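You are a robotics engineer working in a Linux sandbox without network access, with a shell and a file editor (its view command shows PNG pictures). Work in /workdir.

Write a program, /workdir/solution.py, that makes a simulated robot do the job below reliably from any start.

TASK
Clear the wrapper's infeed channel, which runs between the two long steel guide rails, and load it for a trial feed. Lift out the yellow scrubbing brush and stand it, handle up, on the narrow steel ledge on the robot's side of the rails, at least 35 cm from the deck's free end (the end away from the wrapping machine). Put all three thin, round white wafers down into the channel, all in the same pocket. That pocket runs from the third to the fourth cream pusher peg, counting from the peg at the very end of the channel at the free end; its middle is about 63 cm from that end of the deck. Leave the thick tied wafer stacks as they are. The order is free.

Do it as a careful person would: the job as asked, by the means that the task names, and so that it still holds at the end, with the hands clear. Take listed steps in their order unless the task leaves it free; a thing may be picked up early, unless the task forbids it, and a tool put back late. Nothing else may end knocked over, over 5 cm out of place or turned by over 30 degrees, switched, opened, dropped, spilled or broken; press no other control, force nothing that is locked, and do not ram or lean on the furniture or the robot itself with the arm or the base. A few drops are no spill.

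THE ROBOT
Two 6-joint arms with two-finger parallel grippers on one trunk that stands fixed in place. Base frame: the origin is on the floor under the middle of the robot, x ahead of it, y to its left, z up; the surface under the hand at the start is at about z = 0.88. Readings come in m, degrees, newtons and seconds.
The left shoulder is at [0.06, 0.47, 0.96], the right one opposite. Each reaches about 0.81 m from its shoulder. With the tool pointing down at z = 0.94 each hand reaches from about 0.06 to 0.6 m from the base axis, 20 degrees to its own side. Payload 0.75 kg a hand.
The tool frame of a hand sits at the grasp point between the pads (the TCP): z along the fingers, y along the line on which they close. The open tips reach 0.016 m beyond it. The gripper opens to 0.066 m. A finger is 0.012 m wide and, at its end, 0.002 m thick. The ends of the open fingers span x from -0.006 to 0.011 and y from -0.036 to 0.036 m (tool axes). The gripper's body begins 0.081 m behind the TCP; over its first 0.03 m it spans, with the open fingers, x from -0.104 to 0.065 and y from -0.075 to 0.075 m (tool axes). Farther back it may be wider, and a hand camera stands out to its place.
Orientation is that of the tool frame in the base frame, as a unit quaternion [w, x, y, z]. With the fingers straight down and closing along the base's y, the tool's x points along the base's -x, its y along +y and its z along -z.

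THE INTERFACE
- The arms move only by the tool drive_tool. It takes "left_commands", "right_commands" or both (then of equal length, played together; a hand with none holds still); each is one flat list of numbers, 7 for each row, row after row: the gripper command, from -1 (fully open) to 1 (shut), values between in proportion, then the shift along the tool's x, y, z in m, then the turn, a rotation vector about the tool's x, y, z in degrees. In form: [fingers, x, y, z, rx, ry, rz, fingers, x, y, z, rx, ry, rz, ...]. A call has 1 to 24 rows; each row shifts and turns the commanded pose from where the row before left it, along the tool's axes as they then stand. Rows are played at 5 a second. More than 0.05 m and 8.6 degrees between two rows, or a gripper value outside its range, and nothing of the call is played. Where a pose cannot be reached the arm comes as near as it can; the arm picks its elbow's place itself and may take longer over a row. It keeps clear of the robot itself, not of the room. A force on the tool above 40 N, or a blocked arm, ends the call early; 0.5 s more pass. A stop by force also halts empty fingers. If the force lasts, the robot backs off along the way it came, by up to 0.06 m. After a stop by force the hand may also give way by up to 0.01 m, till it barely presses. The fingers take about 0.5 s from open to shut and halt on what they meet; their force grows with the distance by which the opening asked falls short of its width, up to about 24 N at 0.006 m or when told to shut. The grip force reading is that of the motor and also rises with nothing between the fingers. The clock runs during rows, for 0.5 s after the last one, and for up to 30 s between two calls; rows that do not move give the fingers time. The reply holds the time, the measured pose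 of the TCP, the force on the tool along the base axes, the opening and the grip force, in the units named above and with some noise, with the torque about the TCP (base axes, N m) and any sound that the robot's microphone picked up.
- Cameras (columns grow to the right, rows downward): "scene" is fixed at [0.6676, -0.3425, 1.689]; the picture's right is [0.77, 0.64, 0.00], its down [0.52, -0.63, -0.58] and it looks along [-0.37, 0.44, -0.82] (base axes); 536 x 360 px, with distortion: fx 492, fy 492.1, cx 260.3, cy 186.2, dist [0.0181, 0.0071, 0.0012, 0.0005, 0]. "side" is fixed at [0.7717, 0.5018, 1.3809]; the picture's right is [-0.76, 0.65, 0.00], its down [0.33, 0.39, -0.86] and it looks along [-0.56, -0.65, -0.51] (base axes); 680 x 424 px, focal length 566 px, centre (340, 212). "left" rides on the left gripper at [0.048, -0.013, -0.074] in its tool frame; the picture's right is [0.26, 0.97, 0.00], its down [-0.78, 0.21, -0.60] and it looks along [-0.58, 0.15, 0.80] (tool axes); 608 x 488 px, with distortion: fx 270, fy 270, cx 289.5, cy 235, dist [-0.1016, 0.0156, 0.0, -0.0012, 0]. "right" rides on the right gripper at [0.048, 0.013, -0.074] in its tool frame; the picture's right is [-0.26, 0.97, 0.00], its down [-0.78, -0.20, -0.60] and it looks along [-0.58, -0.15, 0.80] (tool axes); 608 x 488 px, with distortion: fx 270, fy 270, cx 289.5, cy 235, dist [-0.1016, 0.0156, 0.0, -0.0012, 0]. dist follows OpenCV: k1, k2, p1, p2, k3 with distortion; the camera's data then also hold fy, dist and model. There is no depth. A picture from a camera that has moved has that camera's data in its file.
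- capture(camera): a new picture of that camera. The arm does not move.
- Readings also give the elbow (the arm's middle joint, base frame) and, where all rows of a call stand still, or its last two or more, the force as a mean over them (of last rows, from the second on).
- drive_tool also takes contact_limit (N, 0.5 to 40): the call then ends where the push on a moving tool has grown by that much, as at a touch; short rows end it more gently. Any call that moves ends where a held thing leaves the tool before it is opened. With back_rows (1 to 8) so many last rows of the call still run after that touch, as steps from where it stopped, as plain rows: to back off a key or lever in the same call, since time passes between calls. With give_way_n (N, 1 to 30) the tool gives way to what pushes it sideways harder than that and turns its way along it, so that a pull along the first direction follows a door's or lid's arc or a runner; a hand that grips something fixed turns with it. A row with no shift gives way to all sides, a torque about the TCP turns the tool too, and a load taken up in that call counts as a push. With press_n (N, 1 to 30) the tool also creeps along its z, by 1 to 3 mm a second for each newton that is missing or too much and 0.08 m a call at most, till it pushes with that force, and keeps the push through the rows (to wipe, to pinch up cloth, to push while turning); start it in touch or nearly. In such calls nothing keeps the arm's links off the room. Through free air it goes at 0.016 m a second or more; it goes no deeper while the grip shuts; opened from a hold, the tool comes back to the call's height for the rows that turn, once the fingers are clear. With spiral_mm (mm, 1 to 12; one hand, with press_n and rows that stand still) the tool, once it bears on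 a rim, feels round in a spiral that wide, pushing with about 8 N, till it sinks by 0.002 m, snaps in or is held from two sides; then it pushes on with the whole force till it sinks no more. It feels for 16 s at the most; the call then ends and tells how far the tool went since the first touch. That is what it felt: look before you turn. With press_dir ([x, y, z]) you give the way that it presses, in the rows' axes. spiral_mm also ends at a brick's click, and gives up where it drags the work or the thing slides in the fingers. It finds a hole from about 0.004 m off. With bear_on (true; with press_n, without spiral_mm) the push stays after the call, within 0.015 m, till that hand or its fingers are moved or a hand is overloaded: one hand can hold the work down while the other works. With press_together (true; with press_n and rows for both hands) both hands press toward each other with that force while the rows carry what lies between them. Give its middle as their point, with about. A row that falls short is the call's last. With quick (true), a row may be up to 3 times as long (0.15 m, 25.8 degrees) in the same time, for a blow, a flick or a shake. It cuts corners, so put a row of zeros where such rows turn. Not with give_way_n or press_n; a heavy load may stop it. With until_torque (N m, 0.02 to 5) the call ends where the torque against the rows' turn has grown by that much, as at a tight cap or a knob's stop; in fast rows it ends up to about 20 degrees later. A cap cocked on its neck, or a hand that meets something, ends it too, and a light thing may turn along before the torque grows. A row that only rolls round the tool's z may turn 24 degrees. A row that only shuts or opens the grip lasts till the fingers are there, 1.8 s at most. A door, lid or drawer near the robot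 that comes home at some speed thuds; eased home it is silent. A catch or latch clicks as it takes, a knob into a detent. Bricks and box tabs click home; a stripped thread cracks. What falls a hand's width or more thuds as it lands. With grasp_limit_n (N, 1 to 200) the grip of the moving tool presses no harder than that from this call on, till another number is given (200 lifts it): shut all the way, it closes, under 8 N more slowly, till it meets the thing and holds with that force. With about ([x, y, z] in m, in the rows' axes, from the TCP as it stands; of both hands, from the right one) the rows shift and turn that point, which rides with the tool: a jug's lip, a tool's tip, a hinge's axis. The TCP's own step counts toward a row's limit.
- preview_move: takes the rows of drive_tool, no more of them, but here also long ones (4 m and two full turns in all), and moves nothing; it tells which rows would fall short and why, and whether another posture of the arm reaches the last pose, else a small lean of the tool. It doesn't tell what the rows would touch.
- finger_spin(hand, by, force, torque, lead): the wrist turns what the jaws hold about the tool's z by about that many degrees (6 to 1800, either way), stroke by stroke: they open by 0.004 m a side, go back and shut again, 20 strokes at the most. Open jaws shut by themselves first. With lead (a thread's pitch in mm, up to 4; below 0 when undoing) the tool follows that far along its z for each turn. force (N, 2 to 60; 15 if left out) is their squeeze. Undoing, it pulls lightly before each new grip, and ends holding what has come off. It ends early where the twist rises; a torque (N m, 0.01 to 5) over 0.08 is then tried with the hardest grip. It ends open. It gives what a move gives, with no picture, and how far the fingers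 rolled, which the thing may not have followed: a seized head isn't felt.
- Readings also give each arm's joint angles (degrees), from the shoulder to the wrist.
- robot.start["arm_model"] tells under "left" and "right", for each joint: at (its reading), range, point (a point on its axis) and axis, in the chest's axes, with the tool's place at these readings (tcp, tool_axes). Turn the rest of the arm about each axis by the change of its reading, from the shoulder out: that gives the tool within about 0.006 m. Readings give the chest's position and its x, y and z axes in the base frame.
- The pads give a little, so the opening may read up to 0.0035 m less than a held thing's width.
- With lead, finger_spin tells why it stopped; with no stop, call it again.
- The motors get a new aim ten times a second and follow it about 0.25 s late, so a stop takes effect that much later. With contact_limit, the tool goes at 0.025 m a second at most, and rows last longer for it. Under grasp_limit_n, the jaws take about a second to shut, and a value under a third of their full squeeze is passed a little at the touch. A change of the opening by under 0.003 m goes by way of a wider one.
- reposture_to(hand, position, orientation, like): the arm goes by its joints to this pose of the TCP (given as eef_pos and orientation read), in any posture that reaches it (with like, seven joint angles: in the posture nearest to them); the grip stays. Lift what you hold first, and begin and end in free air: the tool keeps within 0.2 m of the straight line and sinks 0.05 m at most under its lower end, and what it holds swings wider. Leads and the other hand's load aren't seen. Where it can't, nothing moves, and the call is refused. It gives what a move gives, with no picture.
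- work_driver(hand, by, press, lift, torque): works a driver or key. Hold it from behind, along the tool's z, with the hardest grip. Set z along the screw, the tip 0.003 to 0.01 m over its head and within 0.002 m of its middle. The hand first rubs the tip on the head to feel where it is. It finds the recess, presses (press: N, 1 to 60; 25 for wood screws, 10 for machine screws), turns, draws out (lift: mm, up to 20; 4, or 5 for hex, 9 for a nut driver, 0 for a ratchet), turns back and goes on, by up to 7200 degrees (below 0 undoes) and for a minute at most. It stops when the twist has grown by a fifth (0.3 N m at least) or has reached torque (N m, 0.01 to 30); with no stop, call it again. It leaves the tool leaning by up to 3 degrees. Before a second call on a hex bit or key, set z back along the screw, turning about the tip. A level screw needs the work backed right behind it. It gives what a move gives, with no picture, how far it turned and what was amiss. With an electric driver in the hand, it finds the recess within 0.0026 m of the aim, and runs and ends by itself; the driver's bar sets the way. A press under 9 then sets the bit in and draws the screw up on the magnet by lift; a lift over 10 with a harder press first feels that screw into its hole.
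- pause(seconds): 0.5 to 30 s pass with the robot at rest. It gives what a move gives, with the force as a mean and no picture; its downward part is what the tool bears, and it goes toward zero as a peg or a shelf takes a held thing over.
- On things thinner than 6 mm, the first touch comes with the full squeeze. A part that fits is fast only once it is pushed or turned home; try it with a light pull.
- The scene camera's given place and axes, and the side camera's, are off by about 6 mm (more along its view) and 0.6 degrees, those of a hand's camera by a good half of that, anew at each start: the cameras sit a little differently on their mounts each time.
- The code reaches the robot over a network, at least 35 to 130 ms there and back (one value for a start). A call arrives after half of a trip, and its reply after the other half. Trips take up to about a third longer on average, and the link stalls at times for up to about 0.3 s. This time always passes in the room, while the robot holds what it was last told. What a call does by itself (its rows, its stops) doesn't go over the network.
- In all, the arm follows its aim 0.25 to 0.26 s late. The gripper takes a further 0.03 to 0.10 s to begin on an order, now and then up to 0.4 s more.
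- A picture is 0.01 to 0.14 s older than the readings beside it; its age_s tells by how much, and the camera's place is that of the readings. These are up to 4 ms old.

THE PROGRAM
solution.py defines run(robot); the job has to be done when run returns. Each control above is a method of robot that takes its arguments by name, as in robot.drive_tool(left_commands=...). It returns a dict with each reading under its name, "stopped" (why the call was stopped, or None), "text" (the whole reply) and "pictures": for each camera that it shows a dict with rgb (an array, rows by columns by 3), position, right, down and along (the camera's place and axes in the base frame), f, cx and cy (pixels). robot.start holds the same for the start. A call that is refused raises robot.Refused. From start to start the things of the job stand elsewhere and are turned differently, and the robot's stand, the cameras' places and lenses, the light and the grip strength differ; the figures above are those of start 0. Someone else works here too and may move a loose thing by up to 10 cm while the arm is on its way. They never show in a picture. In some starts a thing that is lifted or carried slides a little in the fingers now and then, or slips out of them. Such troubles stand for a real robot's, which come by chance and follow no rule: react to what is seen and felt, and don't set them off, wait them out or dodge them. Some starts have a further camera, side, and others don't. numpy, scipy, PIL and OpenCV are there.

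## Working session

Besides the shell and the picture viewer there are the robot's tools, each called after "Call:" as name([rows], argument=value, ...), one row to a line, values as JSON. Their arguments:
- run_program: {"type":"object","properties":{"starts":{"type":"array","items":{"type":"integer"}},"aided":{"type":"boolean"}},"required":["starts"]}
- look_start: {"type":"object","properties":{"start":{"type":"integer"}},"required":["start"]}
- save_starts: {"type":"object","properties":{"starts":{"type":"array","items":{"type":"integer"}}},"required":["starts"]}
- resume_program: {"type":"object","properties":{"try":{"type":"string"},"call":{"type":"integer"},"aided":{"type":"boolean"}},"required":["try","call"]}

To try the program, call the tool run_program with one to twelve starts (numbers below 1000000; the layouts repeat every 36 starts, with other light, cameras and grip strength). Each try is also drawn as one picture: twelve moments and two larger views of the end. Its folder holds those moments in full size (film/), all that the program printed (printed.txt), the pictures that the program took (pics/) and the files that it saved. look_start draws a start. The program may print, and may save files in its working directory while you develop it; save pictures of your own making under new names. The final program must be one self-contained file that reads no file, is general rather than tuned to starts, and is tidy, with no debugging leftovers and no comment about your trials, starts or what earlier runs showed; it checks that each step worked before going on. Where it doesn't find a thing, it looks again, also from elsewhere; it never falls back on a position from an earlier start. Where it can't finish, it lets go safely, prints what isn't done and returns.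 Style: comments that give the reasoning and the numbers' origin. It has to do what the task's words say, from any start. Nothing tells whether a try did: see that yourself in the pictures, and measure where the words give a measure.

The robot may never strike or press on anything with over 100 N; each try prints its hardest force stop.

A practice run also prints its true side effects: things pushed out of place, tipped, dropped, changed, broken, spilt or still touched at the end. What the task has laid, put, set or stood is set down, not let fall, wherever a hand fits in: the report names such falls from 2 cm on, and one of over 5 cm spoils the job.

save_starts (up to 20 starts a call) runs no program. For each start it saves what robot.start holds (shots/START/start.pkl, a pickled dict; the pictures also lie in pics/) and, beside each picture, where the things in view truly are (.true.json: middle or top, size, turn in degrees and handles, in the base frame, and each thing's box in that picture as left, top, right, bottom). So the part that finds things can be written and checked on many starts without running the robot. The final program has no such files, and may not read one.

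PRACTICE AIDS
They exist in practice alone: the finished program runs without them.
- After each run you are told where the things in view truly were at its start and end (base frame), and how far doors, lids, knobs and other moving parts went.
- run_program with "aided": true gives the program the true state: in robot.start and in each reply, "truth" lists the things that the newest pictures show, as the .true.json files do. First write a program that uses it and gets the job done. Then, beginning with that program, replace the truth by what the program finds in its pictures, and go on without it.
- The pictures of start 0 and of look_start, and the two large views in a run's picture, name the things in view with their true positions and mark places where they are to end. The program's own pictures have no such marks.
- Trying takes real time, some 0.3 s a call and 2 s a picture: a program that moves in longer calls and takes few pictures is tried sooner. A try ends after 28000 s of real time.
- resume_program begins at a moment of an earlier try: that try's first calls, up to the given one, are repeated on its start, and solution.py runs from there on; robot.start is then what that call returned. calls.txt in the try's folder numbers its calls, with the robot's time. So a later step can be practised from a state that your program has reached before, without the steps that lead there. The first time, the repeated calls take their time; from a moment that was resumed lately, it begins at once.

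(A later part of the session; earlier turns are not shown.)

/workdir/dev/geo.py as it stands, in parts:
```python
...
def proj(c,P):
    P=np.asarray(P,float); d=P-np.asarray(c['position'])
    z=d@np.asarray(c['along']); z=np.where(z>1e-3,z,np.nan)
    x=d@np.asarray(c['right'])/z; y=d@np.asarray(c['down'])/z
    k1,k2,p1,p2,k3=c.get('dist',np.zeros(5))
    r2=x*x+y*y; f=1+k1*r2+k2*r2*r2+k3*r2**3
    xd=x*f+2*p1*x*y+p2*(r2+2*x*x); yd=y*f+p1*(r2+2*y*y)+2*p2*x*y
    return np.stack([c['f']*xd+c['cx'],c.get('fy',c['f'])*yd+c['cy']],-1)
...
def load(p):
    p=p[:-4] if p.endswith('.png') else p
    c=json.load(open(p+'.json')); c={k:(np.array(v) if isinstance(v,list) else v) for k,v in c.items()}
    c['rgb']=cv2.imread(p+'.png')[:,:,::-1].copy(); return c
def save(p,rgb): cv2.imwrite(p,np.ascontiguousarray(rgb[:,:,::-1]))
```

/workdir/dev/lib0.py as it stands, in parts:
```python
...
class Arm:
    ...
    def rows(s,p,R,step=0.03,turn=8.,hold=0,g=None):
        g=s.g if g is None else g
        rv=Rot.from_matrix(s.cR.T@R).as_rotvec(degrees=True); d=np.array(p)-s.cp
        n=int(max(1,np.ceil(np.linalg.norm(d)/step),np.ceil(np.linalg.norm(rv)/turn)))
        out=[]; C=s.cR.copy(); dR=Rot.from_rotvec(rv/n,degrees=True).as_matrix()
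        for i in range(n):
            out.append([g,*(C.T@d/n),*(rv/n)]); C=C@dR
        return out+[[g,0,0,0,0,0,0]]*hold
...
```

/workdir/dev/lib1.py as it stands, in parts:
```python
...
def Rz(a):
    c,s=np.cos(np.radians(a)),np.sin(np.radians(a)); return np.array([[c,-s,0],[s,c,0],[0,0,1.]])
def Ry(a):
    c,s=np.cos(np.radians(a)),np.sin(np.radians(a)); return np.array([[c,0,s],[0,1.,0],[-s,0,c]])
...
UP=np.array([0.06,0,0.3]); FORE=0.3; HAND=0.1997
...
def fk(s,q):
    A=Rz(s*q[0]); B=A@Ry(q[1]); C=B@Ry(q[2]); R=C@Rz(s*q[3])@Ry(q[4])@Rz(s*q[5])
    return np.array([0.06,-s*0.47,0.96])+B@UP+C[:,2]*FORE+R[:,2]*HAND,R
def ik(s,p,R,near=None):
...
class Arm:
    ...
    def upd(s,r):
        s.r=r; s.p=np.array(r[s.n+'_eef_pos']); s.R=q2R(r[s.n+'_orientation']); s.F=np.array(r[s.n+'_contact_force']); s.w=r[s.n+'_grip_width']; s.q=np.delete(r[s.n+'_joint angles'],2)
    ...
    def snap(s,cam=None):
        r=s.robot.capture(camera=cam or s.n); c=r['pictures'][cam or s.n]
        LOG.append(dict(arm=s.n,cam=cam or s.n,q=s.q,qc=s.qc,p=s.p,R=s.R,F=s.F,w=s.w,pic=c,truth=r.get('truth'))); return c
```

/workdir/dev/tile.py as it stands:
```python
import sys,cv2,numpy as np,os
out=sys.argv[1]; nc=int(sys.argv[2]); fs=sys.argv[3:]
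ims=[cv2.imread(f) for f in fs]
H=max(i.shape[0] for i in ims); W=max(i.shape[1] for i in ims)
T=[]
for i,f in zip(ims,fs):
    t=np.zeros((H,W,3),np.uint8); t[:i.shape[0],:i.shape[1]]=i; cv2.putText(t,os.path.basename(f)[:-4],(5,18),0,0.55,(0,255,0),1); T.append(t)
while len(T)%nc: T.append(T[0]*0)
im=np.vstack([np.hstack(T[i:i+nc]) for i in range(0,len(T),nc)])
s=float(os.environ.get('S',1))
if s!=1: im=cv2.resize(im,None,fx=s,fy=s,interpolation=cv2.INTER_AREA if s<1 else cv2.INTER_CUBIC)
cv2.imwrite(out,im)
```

```bash
cd /workdir; ls runs; ls -la runs/006_start0/log.pkl; cat > dev/lag.py <<'E'
import sys; sys.path.insert(0,'dev')
from lib1 import *
LOG,LAG=pickle.load(open(sys.argv[1],'rb'))
for s in(-1,1):
    D=[l for l in LAG if l[0]==s]
    q0=np.array([l[1] for l in D]); qc=np.array([l[2] for l in D]); q=np.array([l[3] for l in D])
    for j in range(6):
        d=q[:,j]-q0[:,j]; e=qc[:,j]-q[:,j]
        print(s,j,' '.join('%s n%d %.2f+-%.2f [%.2f %.2f]'%(nm,m.sum(),e[m].mean(),e[m].std(),e[m].min(),e[m].max()) for nm,m in(('+',d>0.5),('-',d<-0.5))))
    # load dependence
    def lever(q):
        B=Ry(q[1])@UP; C=Ry(q[1]+q[2])[:,2]*FORE; H=(Ry(q[1]+q[2])@Rz(s*q[3])@Ry(q[4]))[:,2]*0.1
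        return B[0],C[0],H[0]
    Lv=np.array([lever(x) for x in q])
    for j in(1,2):
        d=q[:,j]-q0[:,j]; e=qc[:,j]-q[:,j]
        for m in(d>0.5,d<-0.5):
            X=np.c_[np.ones(m.sum()),Lv[m]]; b=np.linalg.lstsq(X,e[m],rcond=None)[0]; print('  j',j,b,(X@b-e[m]).std().round(3))
E
python3 dev/lag.py runs/006_start0/log.pkl; cd runs/006_start0/pics; S=0.6 python3 /workdir/dev/tile.py /workdir/pics/a.png 4 $(ls *_left.png | sed -n '2,7p') $(ls *_right.png | sed -n '2,7p')
```

```text
004_start0
005_start0
006_start0
006_start6
-rw-r--r-- 1 agent agent 53605559 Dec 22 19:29 runs/006_start0/log.pkl
-1 0 + n30 0.11+-0.32 [-0.47 0.88] - n29 -0.08+-0.28 [-0.71 0.41]
-1 1 + n31 1.04+-0.30 [0.31 1.71] - n29 -0.81+-0.38 [-1.86 -0.15]
-1 2 + n33 -0.13+-0.34 [-1.20 0.50] - n26 -0.98+-0.47 [-2.25 -0.09]
-1 3 + n28 0.00+-0.28 [-0.58 0.51] - n32 -0.20+-0.29 [-0.81 0.56]
-1 4 + n29 0.11+-0.38 [-0.81 0.95] - n31 -0.33+-0.30 [-1.05 0.24]
-1 5 + n30 0.27+-0.30 [-0.66 0.84] - n30 -0.27+-0.39 [-1.26 0.54]
  j 1 [ 2.171  -1.8204 -2.7945 -1.6519] 0.284
  j 1 [-1.338  -4.2418  2.8974  1.8561] 0.197
  j 2 [-0.8506 -0.2273  2.226   2.9008] 0.329
  j 2 [ 0.4862 -3.0215 -3.4778 -1.1885] 0.441
1 0 + n27 -0.08+-0.27 [-0.66 0.36] - n33 -0.14+-0.25 [-0.82 0.44]
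1 1 + n29 0.54+-0.34 [-0.58 1.03] - n30 -1.00+-0.53 [-2.38 -0.23]
1 2 + n30 0.55+-0.41 [-0.06 1.69] - n30 -0.23+-0.56 [-0.95 1.78]
1 3 + n29 0.28+-0.37 [-0.65 1.15] - n31 0.06+-0.29 [-0.46 0.61]
1 4 + n29 -0.04+-0.35 [-0.97 0.80] - n30 -0.41+-0.19 [-0.90 0.05]
1 5 + n32 0.08+-0.36 [-0.72 0.71] - n28 -0.30+-0.38 [-0.95 1.00]
  j 1 [-2.557  -2.6433 11.5105 -2.847 ] 0.247
  j 1 [-9.2353 -3.5046 27.9046  2.6713] 0.184
  j 2 [ 15.1671   0.9399 -49.6742  -2.085 ] 0.221
  j 2 [ 1.0606  6.8627 -6.8338  8.2619] 0.322
```

View /workdir/pics/a.png

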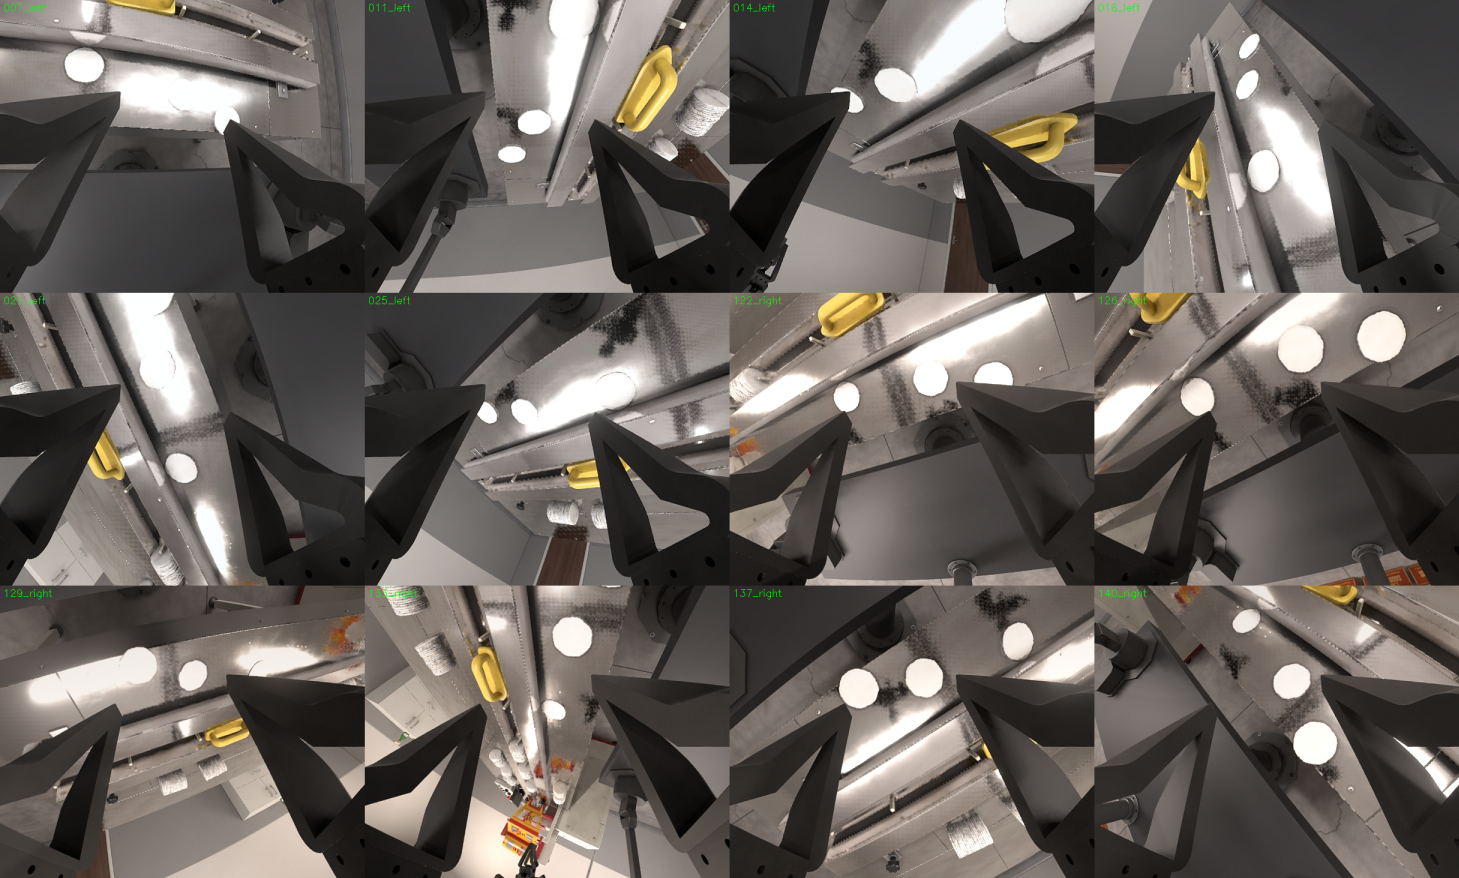

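```bash
cd /workdir; cat > dev/lag2.py <<'E'
import sys; sys.path.insert(0,'dev')
from lib1 import *
from scipy.optimize import least_squares
LOG,LAG=pickle.load(open(sys.argv[1],'rb'))
for s in(-1,1):
    D=[l for l in LAG if l[0]==s]
    q0=np.array([l[1] for l in D]); qc=np.array([l[2] for l in D]); q=np.array([l[3] for l in D]); sg=np.sign(q-q0); ok=np.abs(q-q0)>1
    def lev(q):
        B=Ry(q[1])@UP; C=Ry(q[1]+q[2])[:,2]*FORE; H=(Ry(q[1]+q[2])@Rz(s*q[3])@Ry(q[4]))[:,2]*0.1
        return [0,B[0]*1.5+C[0]+H[0]*.7,C[0]+H[0]*.7,0,H[0],0]
    Lv=np.array([lev(x) for x in q])
    def lag(x):
        G=Rot.from_rotvec(x[:3],degrees=True).as_matrix(); o=np.array([0.3,-s*0.12,1.11])
        out=[]
        for a in qc:
            p,R=fk(s,a); b=ik(s,G@(p-o)+o+x[3:6]*1e-3,G@R,a); out.append(a if b is None else b)
        return np.array(out)-q
    def res(x): return np.r_[((lag(x)-sg*(x[6:12]+x[18:24]*Lv)-x[12:18]*Lv)*ok).ravel(),x[12:]*1e-3]
    r=least_squares(res,np.zeros(24),loss='soft_l1',f_scale=0.2); x=r.x
    print(s,'G',x[:6],'\n db',x[6:12],'\n sag',x[12:18],'\n dbload',x[18:],'\n rms',res(x)[:-12].reshape(-1,6).std(0))
E
python3 dev/lag2.py runs/006_start0/log.pkl
cat > dev/ov.py <<'E'
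import sys; sys.path.insert(0,'dev')
from lib1 import *; from geo import *
def overlay(c,cx,y0,W=(),col=(0,255,0)):
    im=c['rgb'].copy(); ys=np.linspace(-0.63,0.6,200)+y0
    def pl(P):
        d=P-c['position']; ok=d@c['along']>0.5*np.linalg.norm(d,axis=1)
        for u in proj(c,P[ok]):
            if np.all(np.abs(u)<1000): cv2.circle(im,(int(round(u[0])),int(round(u[1]))),0,col,-1)
    for x,z in((-.275,.88),(-.11,.925),(-.04,.925),(.04,.925),(.11,.925),(0,.88)): pl(np.c_[ys*0+cx+x,ys,ys*0+z])
    a=np.linspace(0,6.28,50)
    for w in W: pl(np.c_[w[0]+.037*np.cos(a),w[1]+.037*np.sin(a),a*0+.883])
    for k in(-2.5,-1.5,-.5,.5,1.5): pl(np.linspace([cx,y0+k*.215,.88],[cx,y0+k*.215,.925],12))
    return im
if __name__=='__main__':
    LOG,LAG=pickle.load(open(sys.argv[1],'rb'))
    W=[[0.303,-0.206],[0.355,-0.089],[0.395,0.118]]
    ims=[overlay(LOG[i]['pic'],.55,.0275,W) for i in(0,1,4,30,31,34)]
    save('pics/a.png',np.vstack([np.hstack(ims[:3]),np.hstack(ims[3:])]))
E
python3 dev/ov.py runs/006_start0/log.pkl
```

```text
-1 G [-0.9294 -0.4297 -0.0803 -1.6959  2.8124  7.8787] 
 db [ 0.1812  0.545  -0.5255  0.2042  0.199   0.2306] 
 sag [ 0.     -2.0764 -1.3677  0.     -0.0711 -0.    ] 
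 dbload [ 0.      0.907   2.9936  0.     -0.2901  0.    ] 
 rms [0.1295 0.2478 0.377  0.1831 0.2728 0.2417]
1 G [ 0.7135 -0.6766 -0.0424 -0.3581 -0.2981  7.451 ] 
 db [ 0.1204  0.4478 -0.3036  0.1837  0.1916  0.2097] 
 sag [-0.     -1.9667 -1.4693  0.     -0.6834 -0.    ] 
 dbload [0.     1.1453 2.4507 0.     2.31   0.    ] 
 rms [0.202  0.1864 0.2668 0.2393 0.2019 0.3047]
```

View /workdir/pics/a.png

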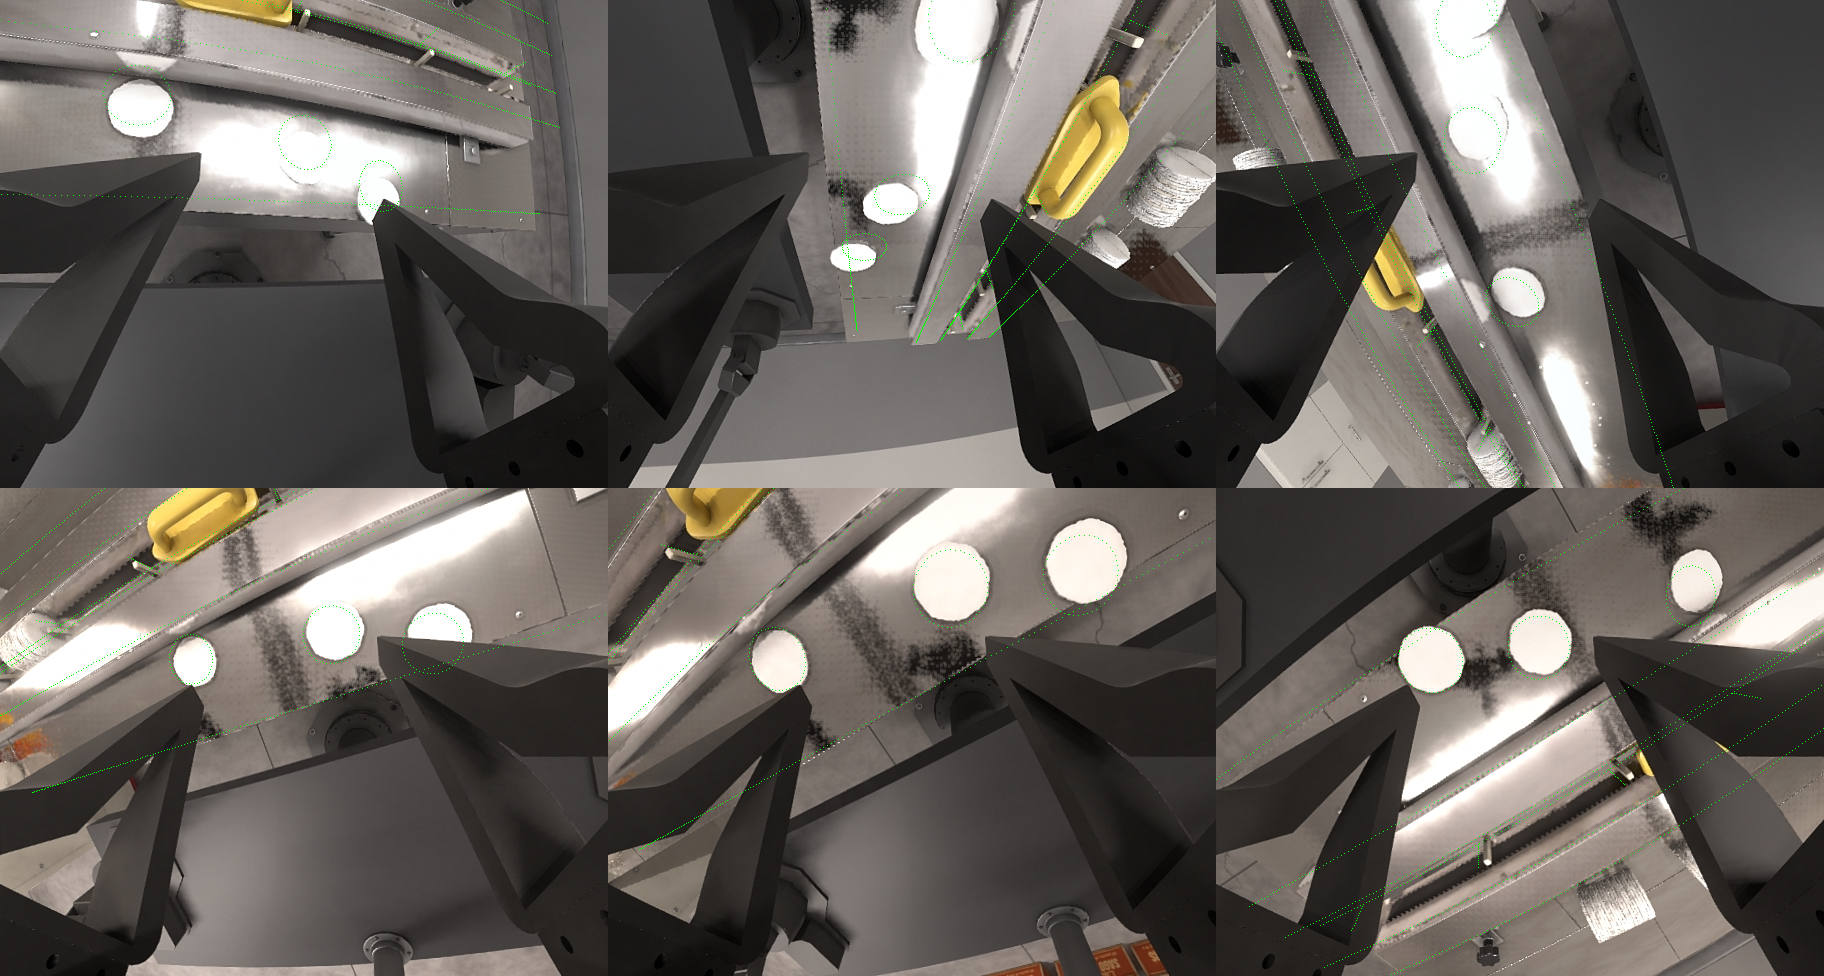

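```bash
cd /workdir; cat > dev/cal.py <<'E'
import sys; sys.path.insert(0,'dev')
from lib1 import *; from geo import *
from scipy.optimize import least_squares
LOG,LAG=pickle.load(open(sys.argv[1],'rb'))
W=np.array([[0.303,-0.206],[0.355,-0.089],[0.395,0.118]])
OBS=[]
for k,l in enumerate(LOG):
    c=l['pic']; g=c['rgb'].min(2); m=(g>195).astype(np.uint8); m=cv2.morphologyEx(m,cv2.MORPH_OPEN,np.ones((3,3)))
    for ct in cv2.findContours(m,cv2.RETR_EXTERNAL,cv2.CHAIN_APPROX_NONE)[0]:
        ct=ct[:,0].astype(float)
        if len(ct)<60 or ct.min()<2 or ct[:,0].max()>605 or ct[:,1].max()>485: continue
        P=onz(c,ct,0.883)[:,:2]
        if not np.isfinite(P).all(): continue
        A=np.c_[2*P,np.ones(len(P))]; b=np.linalg.lstsq(A,(P**2).sum(1),rcond=None)[0]; r=np.sqrt(b[2]+b[0]**2+b[1]**2); e=(np.linalg.norm(P-b[:2],axis=1)-r)
        d=np.linalg.norm(W-b[:2],axis=1)
        if d.min()<0.04 and 0.031<r<0.044 and e.std()<0.0013 and np.abs(e).max()<0.004:
            rr=ray(c,ct[::max(1,len(ct)//30)])@l['R']; OBS.append((k,d.argmin(),rr))
print(len(OBS))
def axes(s,q):
    A=Rz(s*q[0]); B=A@Ry(q[1]); C=B@Ry(q[2]); D=C@Rz(s*q[3]); E=D@Ry(q[4]); R=E@Rz(s*q[5])
    o=np.array([0.06,-s*0.47,0.96]); el=o+B@UP; w=el+C[:,2]*FORE
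    return o,el,w,[s*A[:,2],A[:,1],A[:,1],s*C[:,2],D[:,1],s*R[:,2]],R
def grav(s,q):
    o,el,w,ax,R=axes(s,q); g=np.array([0,0,-9.81])
    M=[(0.8,o+(el-o)*.7,1),(0.75,el+(w-el)*.6,2),(0.8,w+R@[-0.008,0,0.075],5)]; piv=[o,o,el,w,w,w]
    return np.array([sum(np.cross(c-piv[j],m*g)@ax[j] for m,c,n in M if n>=j) for j in range(6)])
for s,nm in((-1,'left'),(1,'right')):
    O=[o for o in OBS if LOG[o[0]]['arm']==nm]; ks=sorted(set(o[0] for o in O))
    l=LOG[ks[0]]; cam=l['R'].T@(l['pic']['position']-l['p'])
    Gr={k:grav(s,LOG[k]['q']) for k in ks}; Sg={k:np.sign(LAG[2*k][3]-LAG[2*k][1]) for k in ks}
    print(nm,len(O),len(ks),cam,'grav range',np.min(list(Gr.values()),0),np.max(list(Gr.values()),0))
    def res(x,use):
        x=x*use; out=[]; C=Rot.from_rotvec(x[6:9],degrees=True).as_matrix()
        T={k:fk(s,LOG[k]['q']+x[:6]+x[12:18]*Gr[k]+x[18:24]*np.tanh(Gr[k]/0.03)+x[24:30]*Sg[k]) for k in ks}
        for k,i,rr in O:
            p,R=T[k]; o=p+R@(cam+x[9:12]*1e-3); d=rr@(R@C).T; P=o+d*((0.883-o[2])/d[:,2:])
            out.append((np.linalg.norm(P[:,:2]-W[i],axis=1)-0.037-x[30]*1e-3)*1e3)
        return np.r_[np.concatenate(out),x/np.r_[[3]*6,[.4]*3,[3]*3,[3]*6,[1]*12,1]]
    for name,idx in(('none',[]),('camrot',[6,7,8]),('cam',range(6,12)),('joint',range(6)),('joint+cam',range(12)),('+flex',range(18)),('+play',list(range(12))+list(range(18,24))),('+dir',list(range(12))+list(range(24,30))),('all',range(30))):
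        use=np.zeros(31); use[list(idx)]=1; use[30]=1
        r=least_squares(res,np.zeros(31),args=(use,),loss='soft_l1'); x=r.x*use
        print('%-10s rms %.2f'%(name,res(x,use)[:-31].std()),*[np.round(x[i:i+6],2) for i in range(0,31,6) if use[i:i+6].any()])
E
time python3 dev/cal.py runs/006_start0/log.pkl
```

```text
44
left 17 16 [ 0.0487 -0.014  -0.0737] grav range [ 0.      4.3411  3.2974 -0.2313  0.0068 -0.0402] [0.     8.8699 3.9841 0.3923 0.3897 0.035 ]
none       rms 19.08 [6.58]
camrot     rms 17.30 [-1.34  1.38 -0.77 -0.   -0.   -0.  ] [4.7]
cam        rms 10.79 [ -2.47   1.11  -4.   -16.51 -10.82  37.42] [-2.2]
joint      rms 2.46 [ 0.62 -1.02  0.94 -3.27  0.54  1.96] [0.54]
joint+cam  rms 1.20 [ 0.99 -0.36  0.18 -3.34  0.8   2.44] [ 0.24 -0.16 -0.05 -3.78  2.69  7.16] [-0.58]
+flex      rms 0.87 [ 1.02  0.99 -2.03 -3.36  1.26  2.13] [ 0.18 -0.34 -0.05 -2.82  2.92  7.09] [ 0.   -0.09  0.35 -0.04 -0.75 -0.69] [-0.88]
+play      rms 1.11 [ 1.02 -0.51  0.27 -3.33  1.02  2.44] [ 0.31 -0.26 -0.06 -3.3   3.    8.86] [ 0.   -0.06  0.03  0.11 -0.24 -0.1 ] [-0.59]
+dir       rms 1.00 [ 0.94 -0.08 -0.18 -3.3   0.89  2.08] [ 0.25 -0.16 -0.05 -3.75  3.19  7.3 ] [-0.01 -0.07 -0.01 -0.08 -0.07 -0.05] [-0.72]
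all        rms 0.84 [ 0.99  0.54 -1.89 -3.37  1.32  2.04] [ 0.14 -0.39 -0.05 -2.45  2.67  7.07] [-0.   -0.04  0.39 -0.04 -0.54  0.99] [-0.    0.06 -0.18 -0.01 -0.18 -0.09] [-0.02 -0.03 -0.01 -0.06 -0.    0.03] [-0.84]
right 27 21 [ 0.0486  0.0116 -0.0737] grav range [ 0.      1.4045  3.2336 -0.3449 -0.0214 -0.0304] [0.     8.0311 4.0453 0.3382 0.3748 0.043 ]
none       rms 6.96 [0.26]
camrot     rms 2.65 [-0.74 -0.85  2.2  -0.    0.    0.  ] [-0.25]
cam        rms 1.96 [-1.25 -0.62  2.26 -5.05 -2.73  7.47] [-1.2]
joint      rms 2.76 [ 0.05  0.22 -0.6  -0.47  0.06  2.6 ] [-0.14]
joint+cam  rms 1.08 [ 0.32 -0.04  0.05 -0.46 -0.32  2.86] [-0.12 -0.17  0.01 -4.83  0.97  4.1 ] [-0.93]
+flex      rms 1.05 [ 0.36 -0.21 -0.29 -0.49 -0.23  2.78] [-0.16 -0.16  0.02 -5.29  0.71  5.72] [ 0.   -0.    0.09  0.4   0.03  3.  ] [-1.]
+play      rms 1.06 [ 0.35 -0.14  0.08 -0.49 -0.27  2.76] [-0.16 -0.1   0.02 -5.51  0.68  5.01] [-0.   -0.02  0.01  0.05 -0.03  0.2 ] [-1.]
+dir       rms 1.06 [ 0.34 -0.01  0.02 -0.47 -0.31  2.88] [-0.12 -0.13  0.02 -5.15  0.87  4.15] [-0.02  0.01 -0.02 -0.04 -0.   -0.06] [-0.98]
all        rms 1.02 [ 0.41  0.13 -0.19 -0.54 -0.22  2.74] [-0.23 -0.31  0.03 -4.67  0.05  5.83] [-0.   -0.05  0.04  0.47 -0.04  0.09] [ 0.    0.01 -0.02 -0.02  0.01  0.03] [-0.05  0.07 -0.03 -0.03 -0.02 -0.  ] [-1.03]
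real	0m7.853s
user	0m14.718s
sys	0m0.083s
```

```bash
cd /workdir; cat > dev/lib2.py <<'E'
exec_=None
def unit(v): v=np.asarray(v,float); return v/np.linalg.norm(v)
def frame(z,y):
    z=unit(z); y=unit(y-z*(z@np.asarray(y,float))); return np.c_[np.cross(y,z),y,z]
def aim(az,pitch): return Rz(az)@Ry(pitch)@np.array([1.,0,0])
def levers(s,q):
    B=Ry(q[1])@UP; C=Ry(q[1]+q[2]); H=(C@Rz(s*q[3])@Ry(q[4]))[0,2]*0.07
    return np.array([0,B[0]*1.5+C[0,2]*FORE+H,C[0,2]*FORE+H,0,0,0])
SAG=np.array([0,-2.0,-1.4,0,0,0]); DB0=np.array([.15,.5,.0,.19,.19,.22]); DB1=np.array([0,1.0,1.5,0,0,0])
TR=[]
class Arm2(Arm):
    def __init__(s,robot,name,off=np.zeros(6)):
        s.off=np.array(off,float); Arm.__init__(s,robot,name); s.resync(); s.qt=s.q.copy()
    def resync(s):
        s.bias=np.zeros(6); s.b=np.zeros(6); s.qc=s.q+s.lag(s.q,s.b); s.cp,s.cR=fk(s.s,s.qc); s.qt=s.q.copy()
    def lag(s,q,b):
        L=levers(s.s,q); return SAG*L+s.bias+b*(DB0+DB1*np.abs(L))
    def true(s): return fk(s.s,s.q+s.off)
    def goal(s): return fk(s.s,s.qt+s.off)
    def ikq(s,p,R,near=None):
        q=ik(s.s,p,R,s.qt+s.off if near is None else near); return None if q is None else q-s.off
    def path(s,Q,g=None,hold=1,learn=True,gs=None,**kw):
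        q0=s.q.copy(); rows=[]
        if g is not None: s.g=g
        for i,q in enumerate(Q):
            s.b=np.clip(s.b+(q-s.qt)*10,-1,1); s.qt=q; qc=q+s.lag(q,s.b)
            if gs is not None: s.g=gs[i]
            n=1
            while True:
                P=[fk(s.s,s.qc+(qc-s.qc)*k/n) for k in range(n+1)]
                if all(np.linalg.norm(a[0]-b[0])<0.049 and Rot.from_matrix(a[1].T@b[1]).magnitude()<np.radians(8.5) for a,b in zip(P,P[1:])): break
                n+=1
            for a,b in zip(P,P[1:]): rows.append([s.g,*(a[1].T@(b[0]-a[0])),*Rot.from_matrix(a[1].T@b[1]).as_rotvec(degrees=True)])
            s.qc=qc
        rows+=[[s.g,0,0,0,0,0,0]]*hold
        for i in range(0,len(rows),24):
            r=s.robot.drive_tool(**{s.n+'_commands':[float(v) for row in rows[i:i+24] for v in row]},**kw); s.upd(r)
            if r['stopped']: print('STOP',r['stopped'],r['text'][:300]); s.resync(); return r
        TR.append(dict(s=s.s,q0=q0,q=s.q,qc=s.qc,qt=s.qt,b=s.b,F=s.F,M=r[s.n+'_moment'],learn=learn))
        if learn:
            m=(np.abs(s.q-q0)>0.25)&(np.abs(s.b)>0.99); s.bias=s.bias+m*0.6*(s.qt-s.q)
        return r
    def joint(s,q,**kw):
        n=1
        while True:
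            Q=[s.qt+(q-s.qt)*i/n for i in range(n+1)]; P=[fk(s.s,x) for x in Q]
            if all(np.linalg.norm(a[0]-b[0])<0.035 and Rot.from_matrix(a[1].T@b[1]).magnitude()<np.radians(7.5) for a,b in zip(P,P[1:])): break
            n+=1
        return s.path(Q[1:],**kw)
    def line(s,p,R=None,step=0.025,turn=7.,g1=None,**kw):
        p0,R0=s.goal(); R=R0 if R is None else R; p=np.array(p,float)
        rv=Rot.from_matrix(R0.T@R).as_rotvec(degrees=True)
        n=int(max(1,np.ceil(np.linalg.norm(p-p0)/step),np.ceil(np.linalg.norm(rv)/turn))); Q=[]; q=s.qt
        for i in range(1,n+1):
            q=s.ikq(p0+(p-p0)*i/n,R0@Rot.from_rotvec(rv*i/n,degrees=True).as_matrix(),q+s.off); assert q is not None,('ik',p,i,n); Q.append(q)
        return s.path(Q,gs=None if g1 is None else np.linspace(s.g,g1,n+1)[1:],**kw)
    def settle(s,tol=0.0015):
        for i in range(4):
            if np.linalg.norm(s.true()[0]-s.goal()[0])<tol: break
            e=s.qt-s.q; s.b=np.where(np.abs(e)>0.12,np.sign(e),s.b)
            if i: s.bias=s.bias+e*0.4
            s.path([s.qt])
    def grip(s,g,**kw): return s.path([s.qt],g=g,hold=3,learn=False,**kw)
    def show(s,tag=''):
        p,R=s.true(); gp,gR=s.goal()
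        print(tag,s.n[0],s.r['clock'],p,'err',np.round((p-gp)*1e3,1),np.round(Rot.from_matrix(R@gR.T).as_rotvec(degrees=True),1),'F',s.F,'w',s.w,s.r[s.n+'_grasp_force'],np.round(s.q),s.r.get('sound',''))
def things(r,name): return [(t['centre'],t['yaw'],t['tilt']) for t in r['truth'] if t['name']==name]
E
cat > dev/e4.py <<'E'
def run(robot):
    L=Arm2(robot,'left',[0.99,-0.36,0.18,-3.34,0.8,2.44]); R=Arm2(robot,'right',[0.32,-0.04,0.05,-0.46,-0.32,2.86])
    def look(tag,*c):
        for x in c: L.snap(x)
        print('   ',tag,things(LOG[-1],'single sago wafer'),things(LOG[-1],'scrubbing brush'))
    try:
        R.joint(np.array([0,-20,80,0,100,0.]))
        # brush
        z=unit([0.3,-0.68,-0.67]); B=frame(z,np.array([1.,0,0])); h=np.array([0.55,0.015,0.955])
        print(L.ikq(h,B),L.ikq(h,frame(z,np.array([-1.,0,0]))))
        L.joint(L.ikq(h+[-0.02,0.03,0.08],B),g=-0.6); L.settle(); L.show('pre'); look('pre','left')
        L.line(h+[0,0.02,0.03]); L.line(h,step=0.01); L.settle(); L.show('at'); look('at','left','side')
        L.grip(1); L.show('grip'); look('grip','left')
        L.line(h+[0,0,0.07],step=0.015); L.show('lift'); look('lift','left','side')
        s=np.array([0.36,0.36,0.955]); L.line(s+[0,0,0.07]); L.line(s+[0,0,0.01],step=0.015); L.settle(); L.show('over')
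        L.line(s+[0,0,-0.01],step=0.004,learn=False); L.show('down'); L.line(s,learn=False); L.grip(-0.6); L.show('open'); L.line(s+[0,0.02,0.08]); look('set','left','scene')
        # drag
        w=np.array([0.395,0.118,0.884]); D=frame(aim(-45,80),np.array([0.,1,0]))
        tip=lambda t,R:t-R[:,2]*0.016
        L.joint(L.ikq(tip(w+[0.005,0,0.1],D),D),g=1); L.line(tip(w+[0.005,0,0.015],D)); L.settle(); L.show('above'); look('above','left')
        L.line(tip(w+[0.005,0,-0.01],D),step=0.005,learn=False); L.show('press'); look('press','left')
        L.line(tip(np.array([0.291,0.118,0.874]),D),step=0.008,learn=False); L.show('drag'); look('drag','left','side')
        L.line(L.true()[0]+[0,0,0.03],step=0.008,learn=False); L.line(L.goal()[0]+[0,0,0.07]); L.show('up'); look('up','left','side')
    finally:
        pickle.dump(TR,open('tr.pkl','wb')); print('end'+' '*1500)
E
cat dev/lib1.py dev/lib2.py dev/e4.py > solution.py; sed -i 's/print(.end.+. .\*1500)/print("end"+" "*1500+".")/' solution.py
```

```text
(no output)
```

Call:
run_program(starts=[0], aided=true)

```text
start 0: the program crashed; ended at 29 s after 24 calls; force stops 0; side effects: none; picture: runs/007_start0/film.png
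truly, at the start (base frame, m): scrubbing brush middle [0.55, 0.022, 0.922], turned 90.0 degrees; rear ledge top [0.355, 0.32, 0.88], turned 90.0 degrees; single sago wafer middle [0.395, 0.118, 0.882], turned -166.0 degrees; tail feed pocket top [0.55, 0.027, 0.88], turned 90.0 degrees; single sago wafer middle [0.355, -0.089, 0.882], turned 59.0 degrees; single sago wafer middle [0.303, -0.206, 0.882], turned -84.0 degrees; wafer crumb middle [0.452, 0.162, 0.926], turned 95.0 degrees; chain pusher middle [0.55, -0.08, 0.882], slid to -0.0 (shut -0.104, open 0.004); chain pusher middle [0.55, -0.295, 0.882], slid to -0.0 (shut -0.104, open 0.004); chain pusher middle [0.55, 0.135, 0.882], slid to -0.0 (shut -0.104, open 0.004); chain carrier middle [0.546, -0.08, 0.794], slid to 0.0 (shut -0.46, open 1.653); chain pusher middle [0.55, 0.35, 0.882], slid to -0.0 (shut -0.104, open 0.004); chain carrier middle [0.546, 0.253, 0.794], slid to 0.0 (shut -0.793, open 1.32)
truly, at the end (base frame, m): scrubbing brush middle [0.358, 0.365, 0.922], turned 100.0 degrees; rear ledge top [0.355, 0.32, 0.88], turned 90.0 degrees; single sago wafer middle [0.395, 0.118, 0.882], turned -166.0 degrees; tail feed pocket top [0.55, 0.027, 0.88], turned 90.0 degrees; single sago wafer middle [0.355, -0.089, 0.882], turned 59.0 degrees; single sago wafer middle [0.303, -0.206, 0.882], turned -84.0 degrees; fanned tied wafer stack middle [0.55, 0.404, 0.916], turned 90.0 degrees; chain pusher middle [0.55, 0.35, 0.882], slid to -0.0 (shut -0.104, open 0.004); sliding guide rail middle [0.623, 0.387, 0.903], slid to 0.0 (shut 0.0, open 0.03); chain carrier middle [0.546, 0.35, 0.794], slid to 0.0 (shut -0.89, open 1.223); chain pusher middle [0.55, 0.565, 0.882], slid to -0.0 (shut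 -0.104, open 0.004); chain carrier middle [0.546, 0.253, 0.794], slid to 0.0 (shut -0.793, open 1.32); long tied wafer stack middle [0.55, 0.617, 0.916], turned 90.0 degrees; chain pusher middle [0.55, 0.135, 0.882], slid to -0.0 (shut -0.104, open 0.004); medium tied wafer stack middle [0.35, 0.7, 0.917], turned 90.0 degrees; chain carrier middle [0.546, 0.135, 0.794], slid to 0.0 (shut -0.675, open 1.438)
truly, parts that move: chain pusher slides from -104 (shut) to 4 (open) mm: -0 at the start, -0 to -0 on the way, -0 at the end; chain carrier slides from -460 (shut) to 1653 (open) mm: 0 at the start, 0 to 0 on the way, 0 at the end; chain carrier slides from -793 (shut) to 1320 (open) mm: 0 at the start, 0 to 0 on the way, 0 at the end; chain pusher slides from -95 (shut) to 13 (open) mm: -0 at the start, -0 to -0 on the way, -0 at the end; chain carrier slides from -890 (shut) to 1223 (open) mm: 0 at the start, 0 to 0 on the way, 0 at the end; sliding guide rail slides from 0 (shut) to 30 (open) mm: 0 at the start, 0 to 0 on the way, 0 at the end; chain carrier slides from -675 (shut) to 1438 (open) mm: 0 at the start, 0 to 0 on the way, 0 at the end
8.   66.   53. -131.] 
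open l 27.5 [0.3601 0.3596 0.9573] err [ 0.1 -0.4  2.3] [-0.1 -0.1  0.1] F [ 1.9 -0.4 -7.9] w 0.0532 0.1 [  -7.  -11.  137.   63.   54. -128.] 
    set [([0.395, 0.118, 0.882], -166.0, 0), ([0.355, -0.089, 0.882], 59.0, 0), ([0.303, -0.206, 0.882], -84.0, 0)] [([0.358, 0.365, 0.922], 100.0, 0)]
end                                                                                                                                                                                                                                                                                                                                                                                                                                                                                                                                                                                                                                                                                                                                                                                                                                                                                                                                                                                                                                                                                                                                                                                                                                                                                                                                                                                                                                                                                                                                                            .
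Traceback (most recent call last):
  File "solution.py", line 156, in run
    L.joint(L.ikq(tip(w+[0.005,0,0.1],D),D),g=1); L.line(tip(w+[0.005,0,0.015],D)); L.settle(); L.show('above'); look('above','left')
    ~~~~~~~^^^^^^^^^^^^^^^^^^^^^^^^^^^^^^^^^^^^^
  File "solution.py", line 115, in joint
    Q=[s.qt+(q-s.qt)*i/n for i in range(n+1)]; P=[fk(s.s,x) for x in Q]
             ~^~~~~
TypeError: unsupported operand type(s) for -: 'NoneType' and 'float'
```

```bash
cd /workdir; d=$(ls -d runs/* | tail -1); cut -c1-260 $d/printed.txt | sed 's/  */ /g'; cd $d/pics; S=0.7 python3 /workdir/dev/tile.py /workdir/pics/a.png 4 $(ls *.png | grep -v ^000)
```

```text
[ 35.5971 41.1926 60.3381 38.0693 39.2997 -67.6616] [ 35.5971 41.1926 60.3381 38.0693 39.2997 112.3384]
pre l 7.9 [0.5313 0.0453 1.0345] err [ 1.3 0.3 -0.5] [ 0.3 -0.3 0. ] F [-17.5 11.3 -4. ] w 0.0531 0.1 [ 34. 31. 63. 34. 46. -63.] 
 pre [([0.395, 0.118, 0.882], -166.0, 0), ([0.355, -0.089, 0.882], 59.0, 0), ([0.303, -0.206, 0.882], -84.0, 0)] [([0.55, 0.022, 0.922], 90.0, 0)]
at l 11.9 [0.5505 0.0148 0.9551] err [ 0.5 -0.2 0.1] [ 0.1 -0.1 -0.1] F [-12.1 8.8 0.9] w 0.0531 0.0 [ 36. 41. 60. 38. 39. -68.] 
 at [([0.395, 0.118, 0.882], -166.0, 0), ([0.355, -0.089, 0.882], 59.0, 0), ([0.303, -0.206, 0.882], -84.0, 0)] [([0.55, 0.022, 0.922], 90.0, 0)]
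grip l 13.5 [0.5506 0.0148 0.9537] err [ 0.6 -0.2 -1.3] [0.2 0.2 0.1] F [-20.6 13.7 -0.8] w 0.0232 24.3 [ 36. 42. 60. 38. 40. -67.] 
 grip [([0.395, 0.118, 0.882], -166.0, 0), ([0.355, -0.089, 0.882], 59.0, 0), ([0.303, -0.206, 0.882], -84.0, 0)] [([0.551, 0.021, 0.922], 99.0, 0)]
lift l 15.3 [0.5503 0.0139 1.0178] err [ 0.3 -1.1 -7.2] [0.4 0.3 0. ] F [ 2.1 -2.2 -9.9] w 0.0232 23.9 [ 36. 40. 50. 32. 49. -59.] 
 lift [([0.395, 0.118, 0.882], -166.0, 0), ([0.355, -0.089, 0.882], 59.0, 0), ([0.303, -0.206, 0.882], -84.0, 0)] [([0.551, 0.021, 0.986], 99.0, 0)]
over l 23.0 [0.3599 0.3598 0.9642] err [-0.1 -0.2 -0.8] [-0.3 -0. 0.2] F [ 2.6 -1.1 4.2] w 0.0232 24.2 [ -7. -12. 137. 63. 55. -126.] 
down l 24.9 [0.3618 0.3584 0.9509] err [ 1.8 -1.6 5.9] [-0.9 -0.5 0.4] F [ 0.7 2.8 14. ] w 0.0232 24.1 [ -7. -10. 138. 66. 53. -131.] 
open l 27.5 [0.3601 0.3596 0.9573] err [ 0.1 -0.4 2.3] [-0.1 -0.1 0.1] F [ 1.9 -0.4 -7.9] w 0.0532 0.1 [ -7. -11. 137. 63. 54. -128.] 
 set [([0.395, 0.118, 0.882], -166.0, 0), ([0.355, -0.089, 0.882], 59.0, 0), ([0.303, -0.206, 0.882], -84.0, 0)] [([0.358, 0.365, 0.922], 100.0, 0)]
end 
Traceback (most recent call last):
 File "solution.py", line 156, in run
 L.joint(L.ikq(tip(w+[0.005,0,0.1],D),D),g=1); L.line(tip(w+[0.005,0,0.015],D)); L.settle(); L.show('above'); look('above','left')
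 ~~~~~~~^^^^^^^^^^^^^^^^^^^^^^^^^^^^^^^^^^^^^
 File "solution.py", line 115, in joint
 Q=[s.qt+(q-s.qt)*i/n for i in range(n+1)]; P=[fk(s.s,x) for x in Q]
 ~^~~~~
TypeError: unsupported operand type(s) for -: 'NoneType' and 'float'
```

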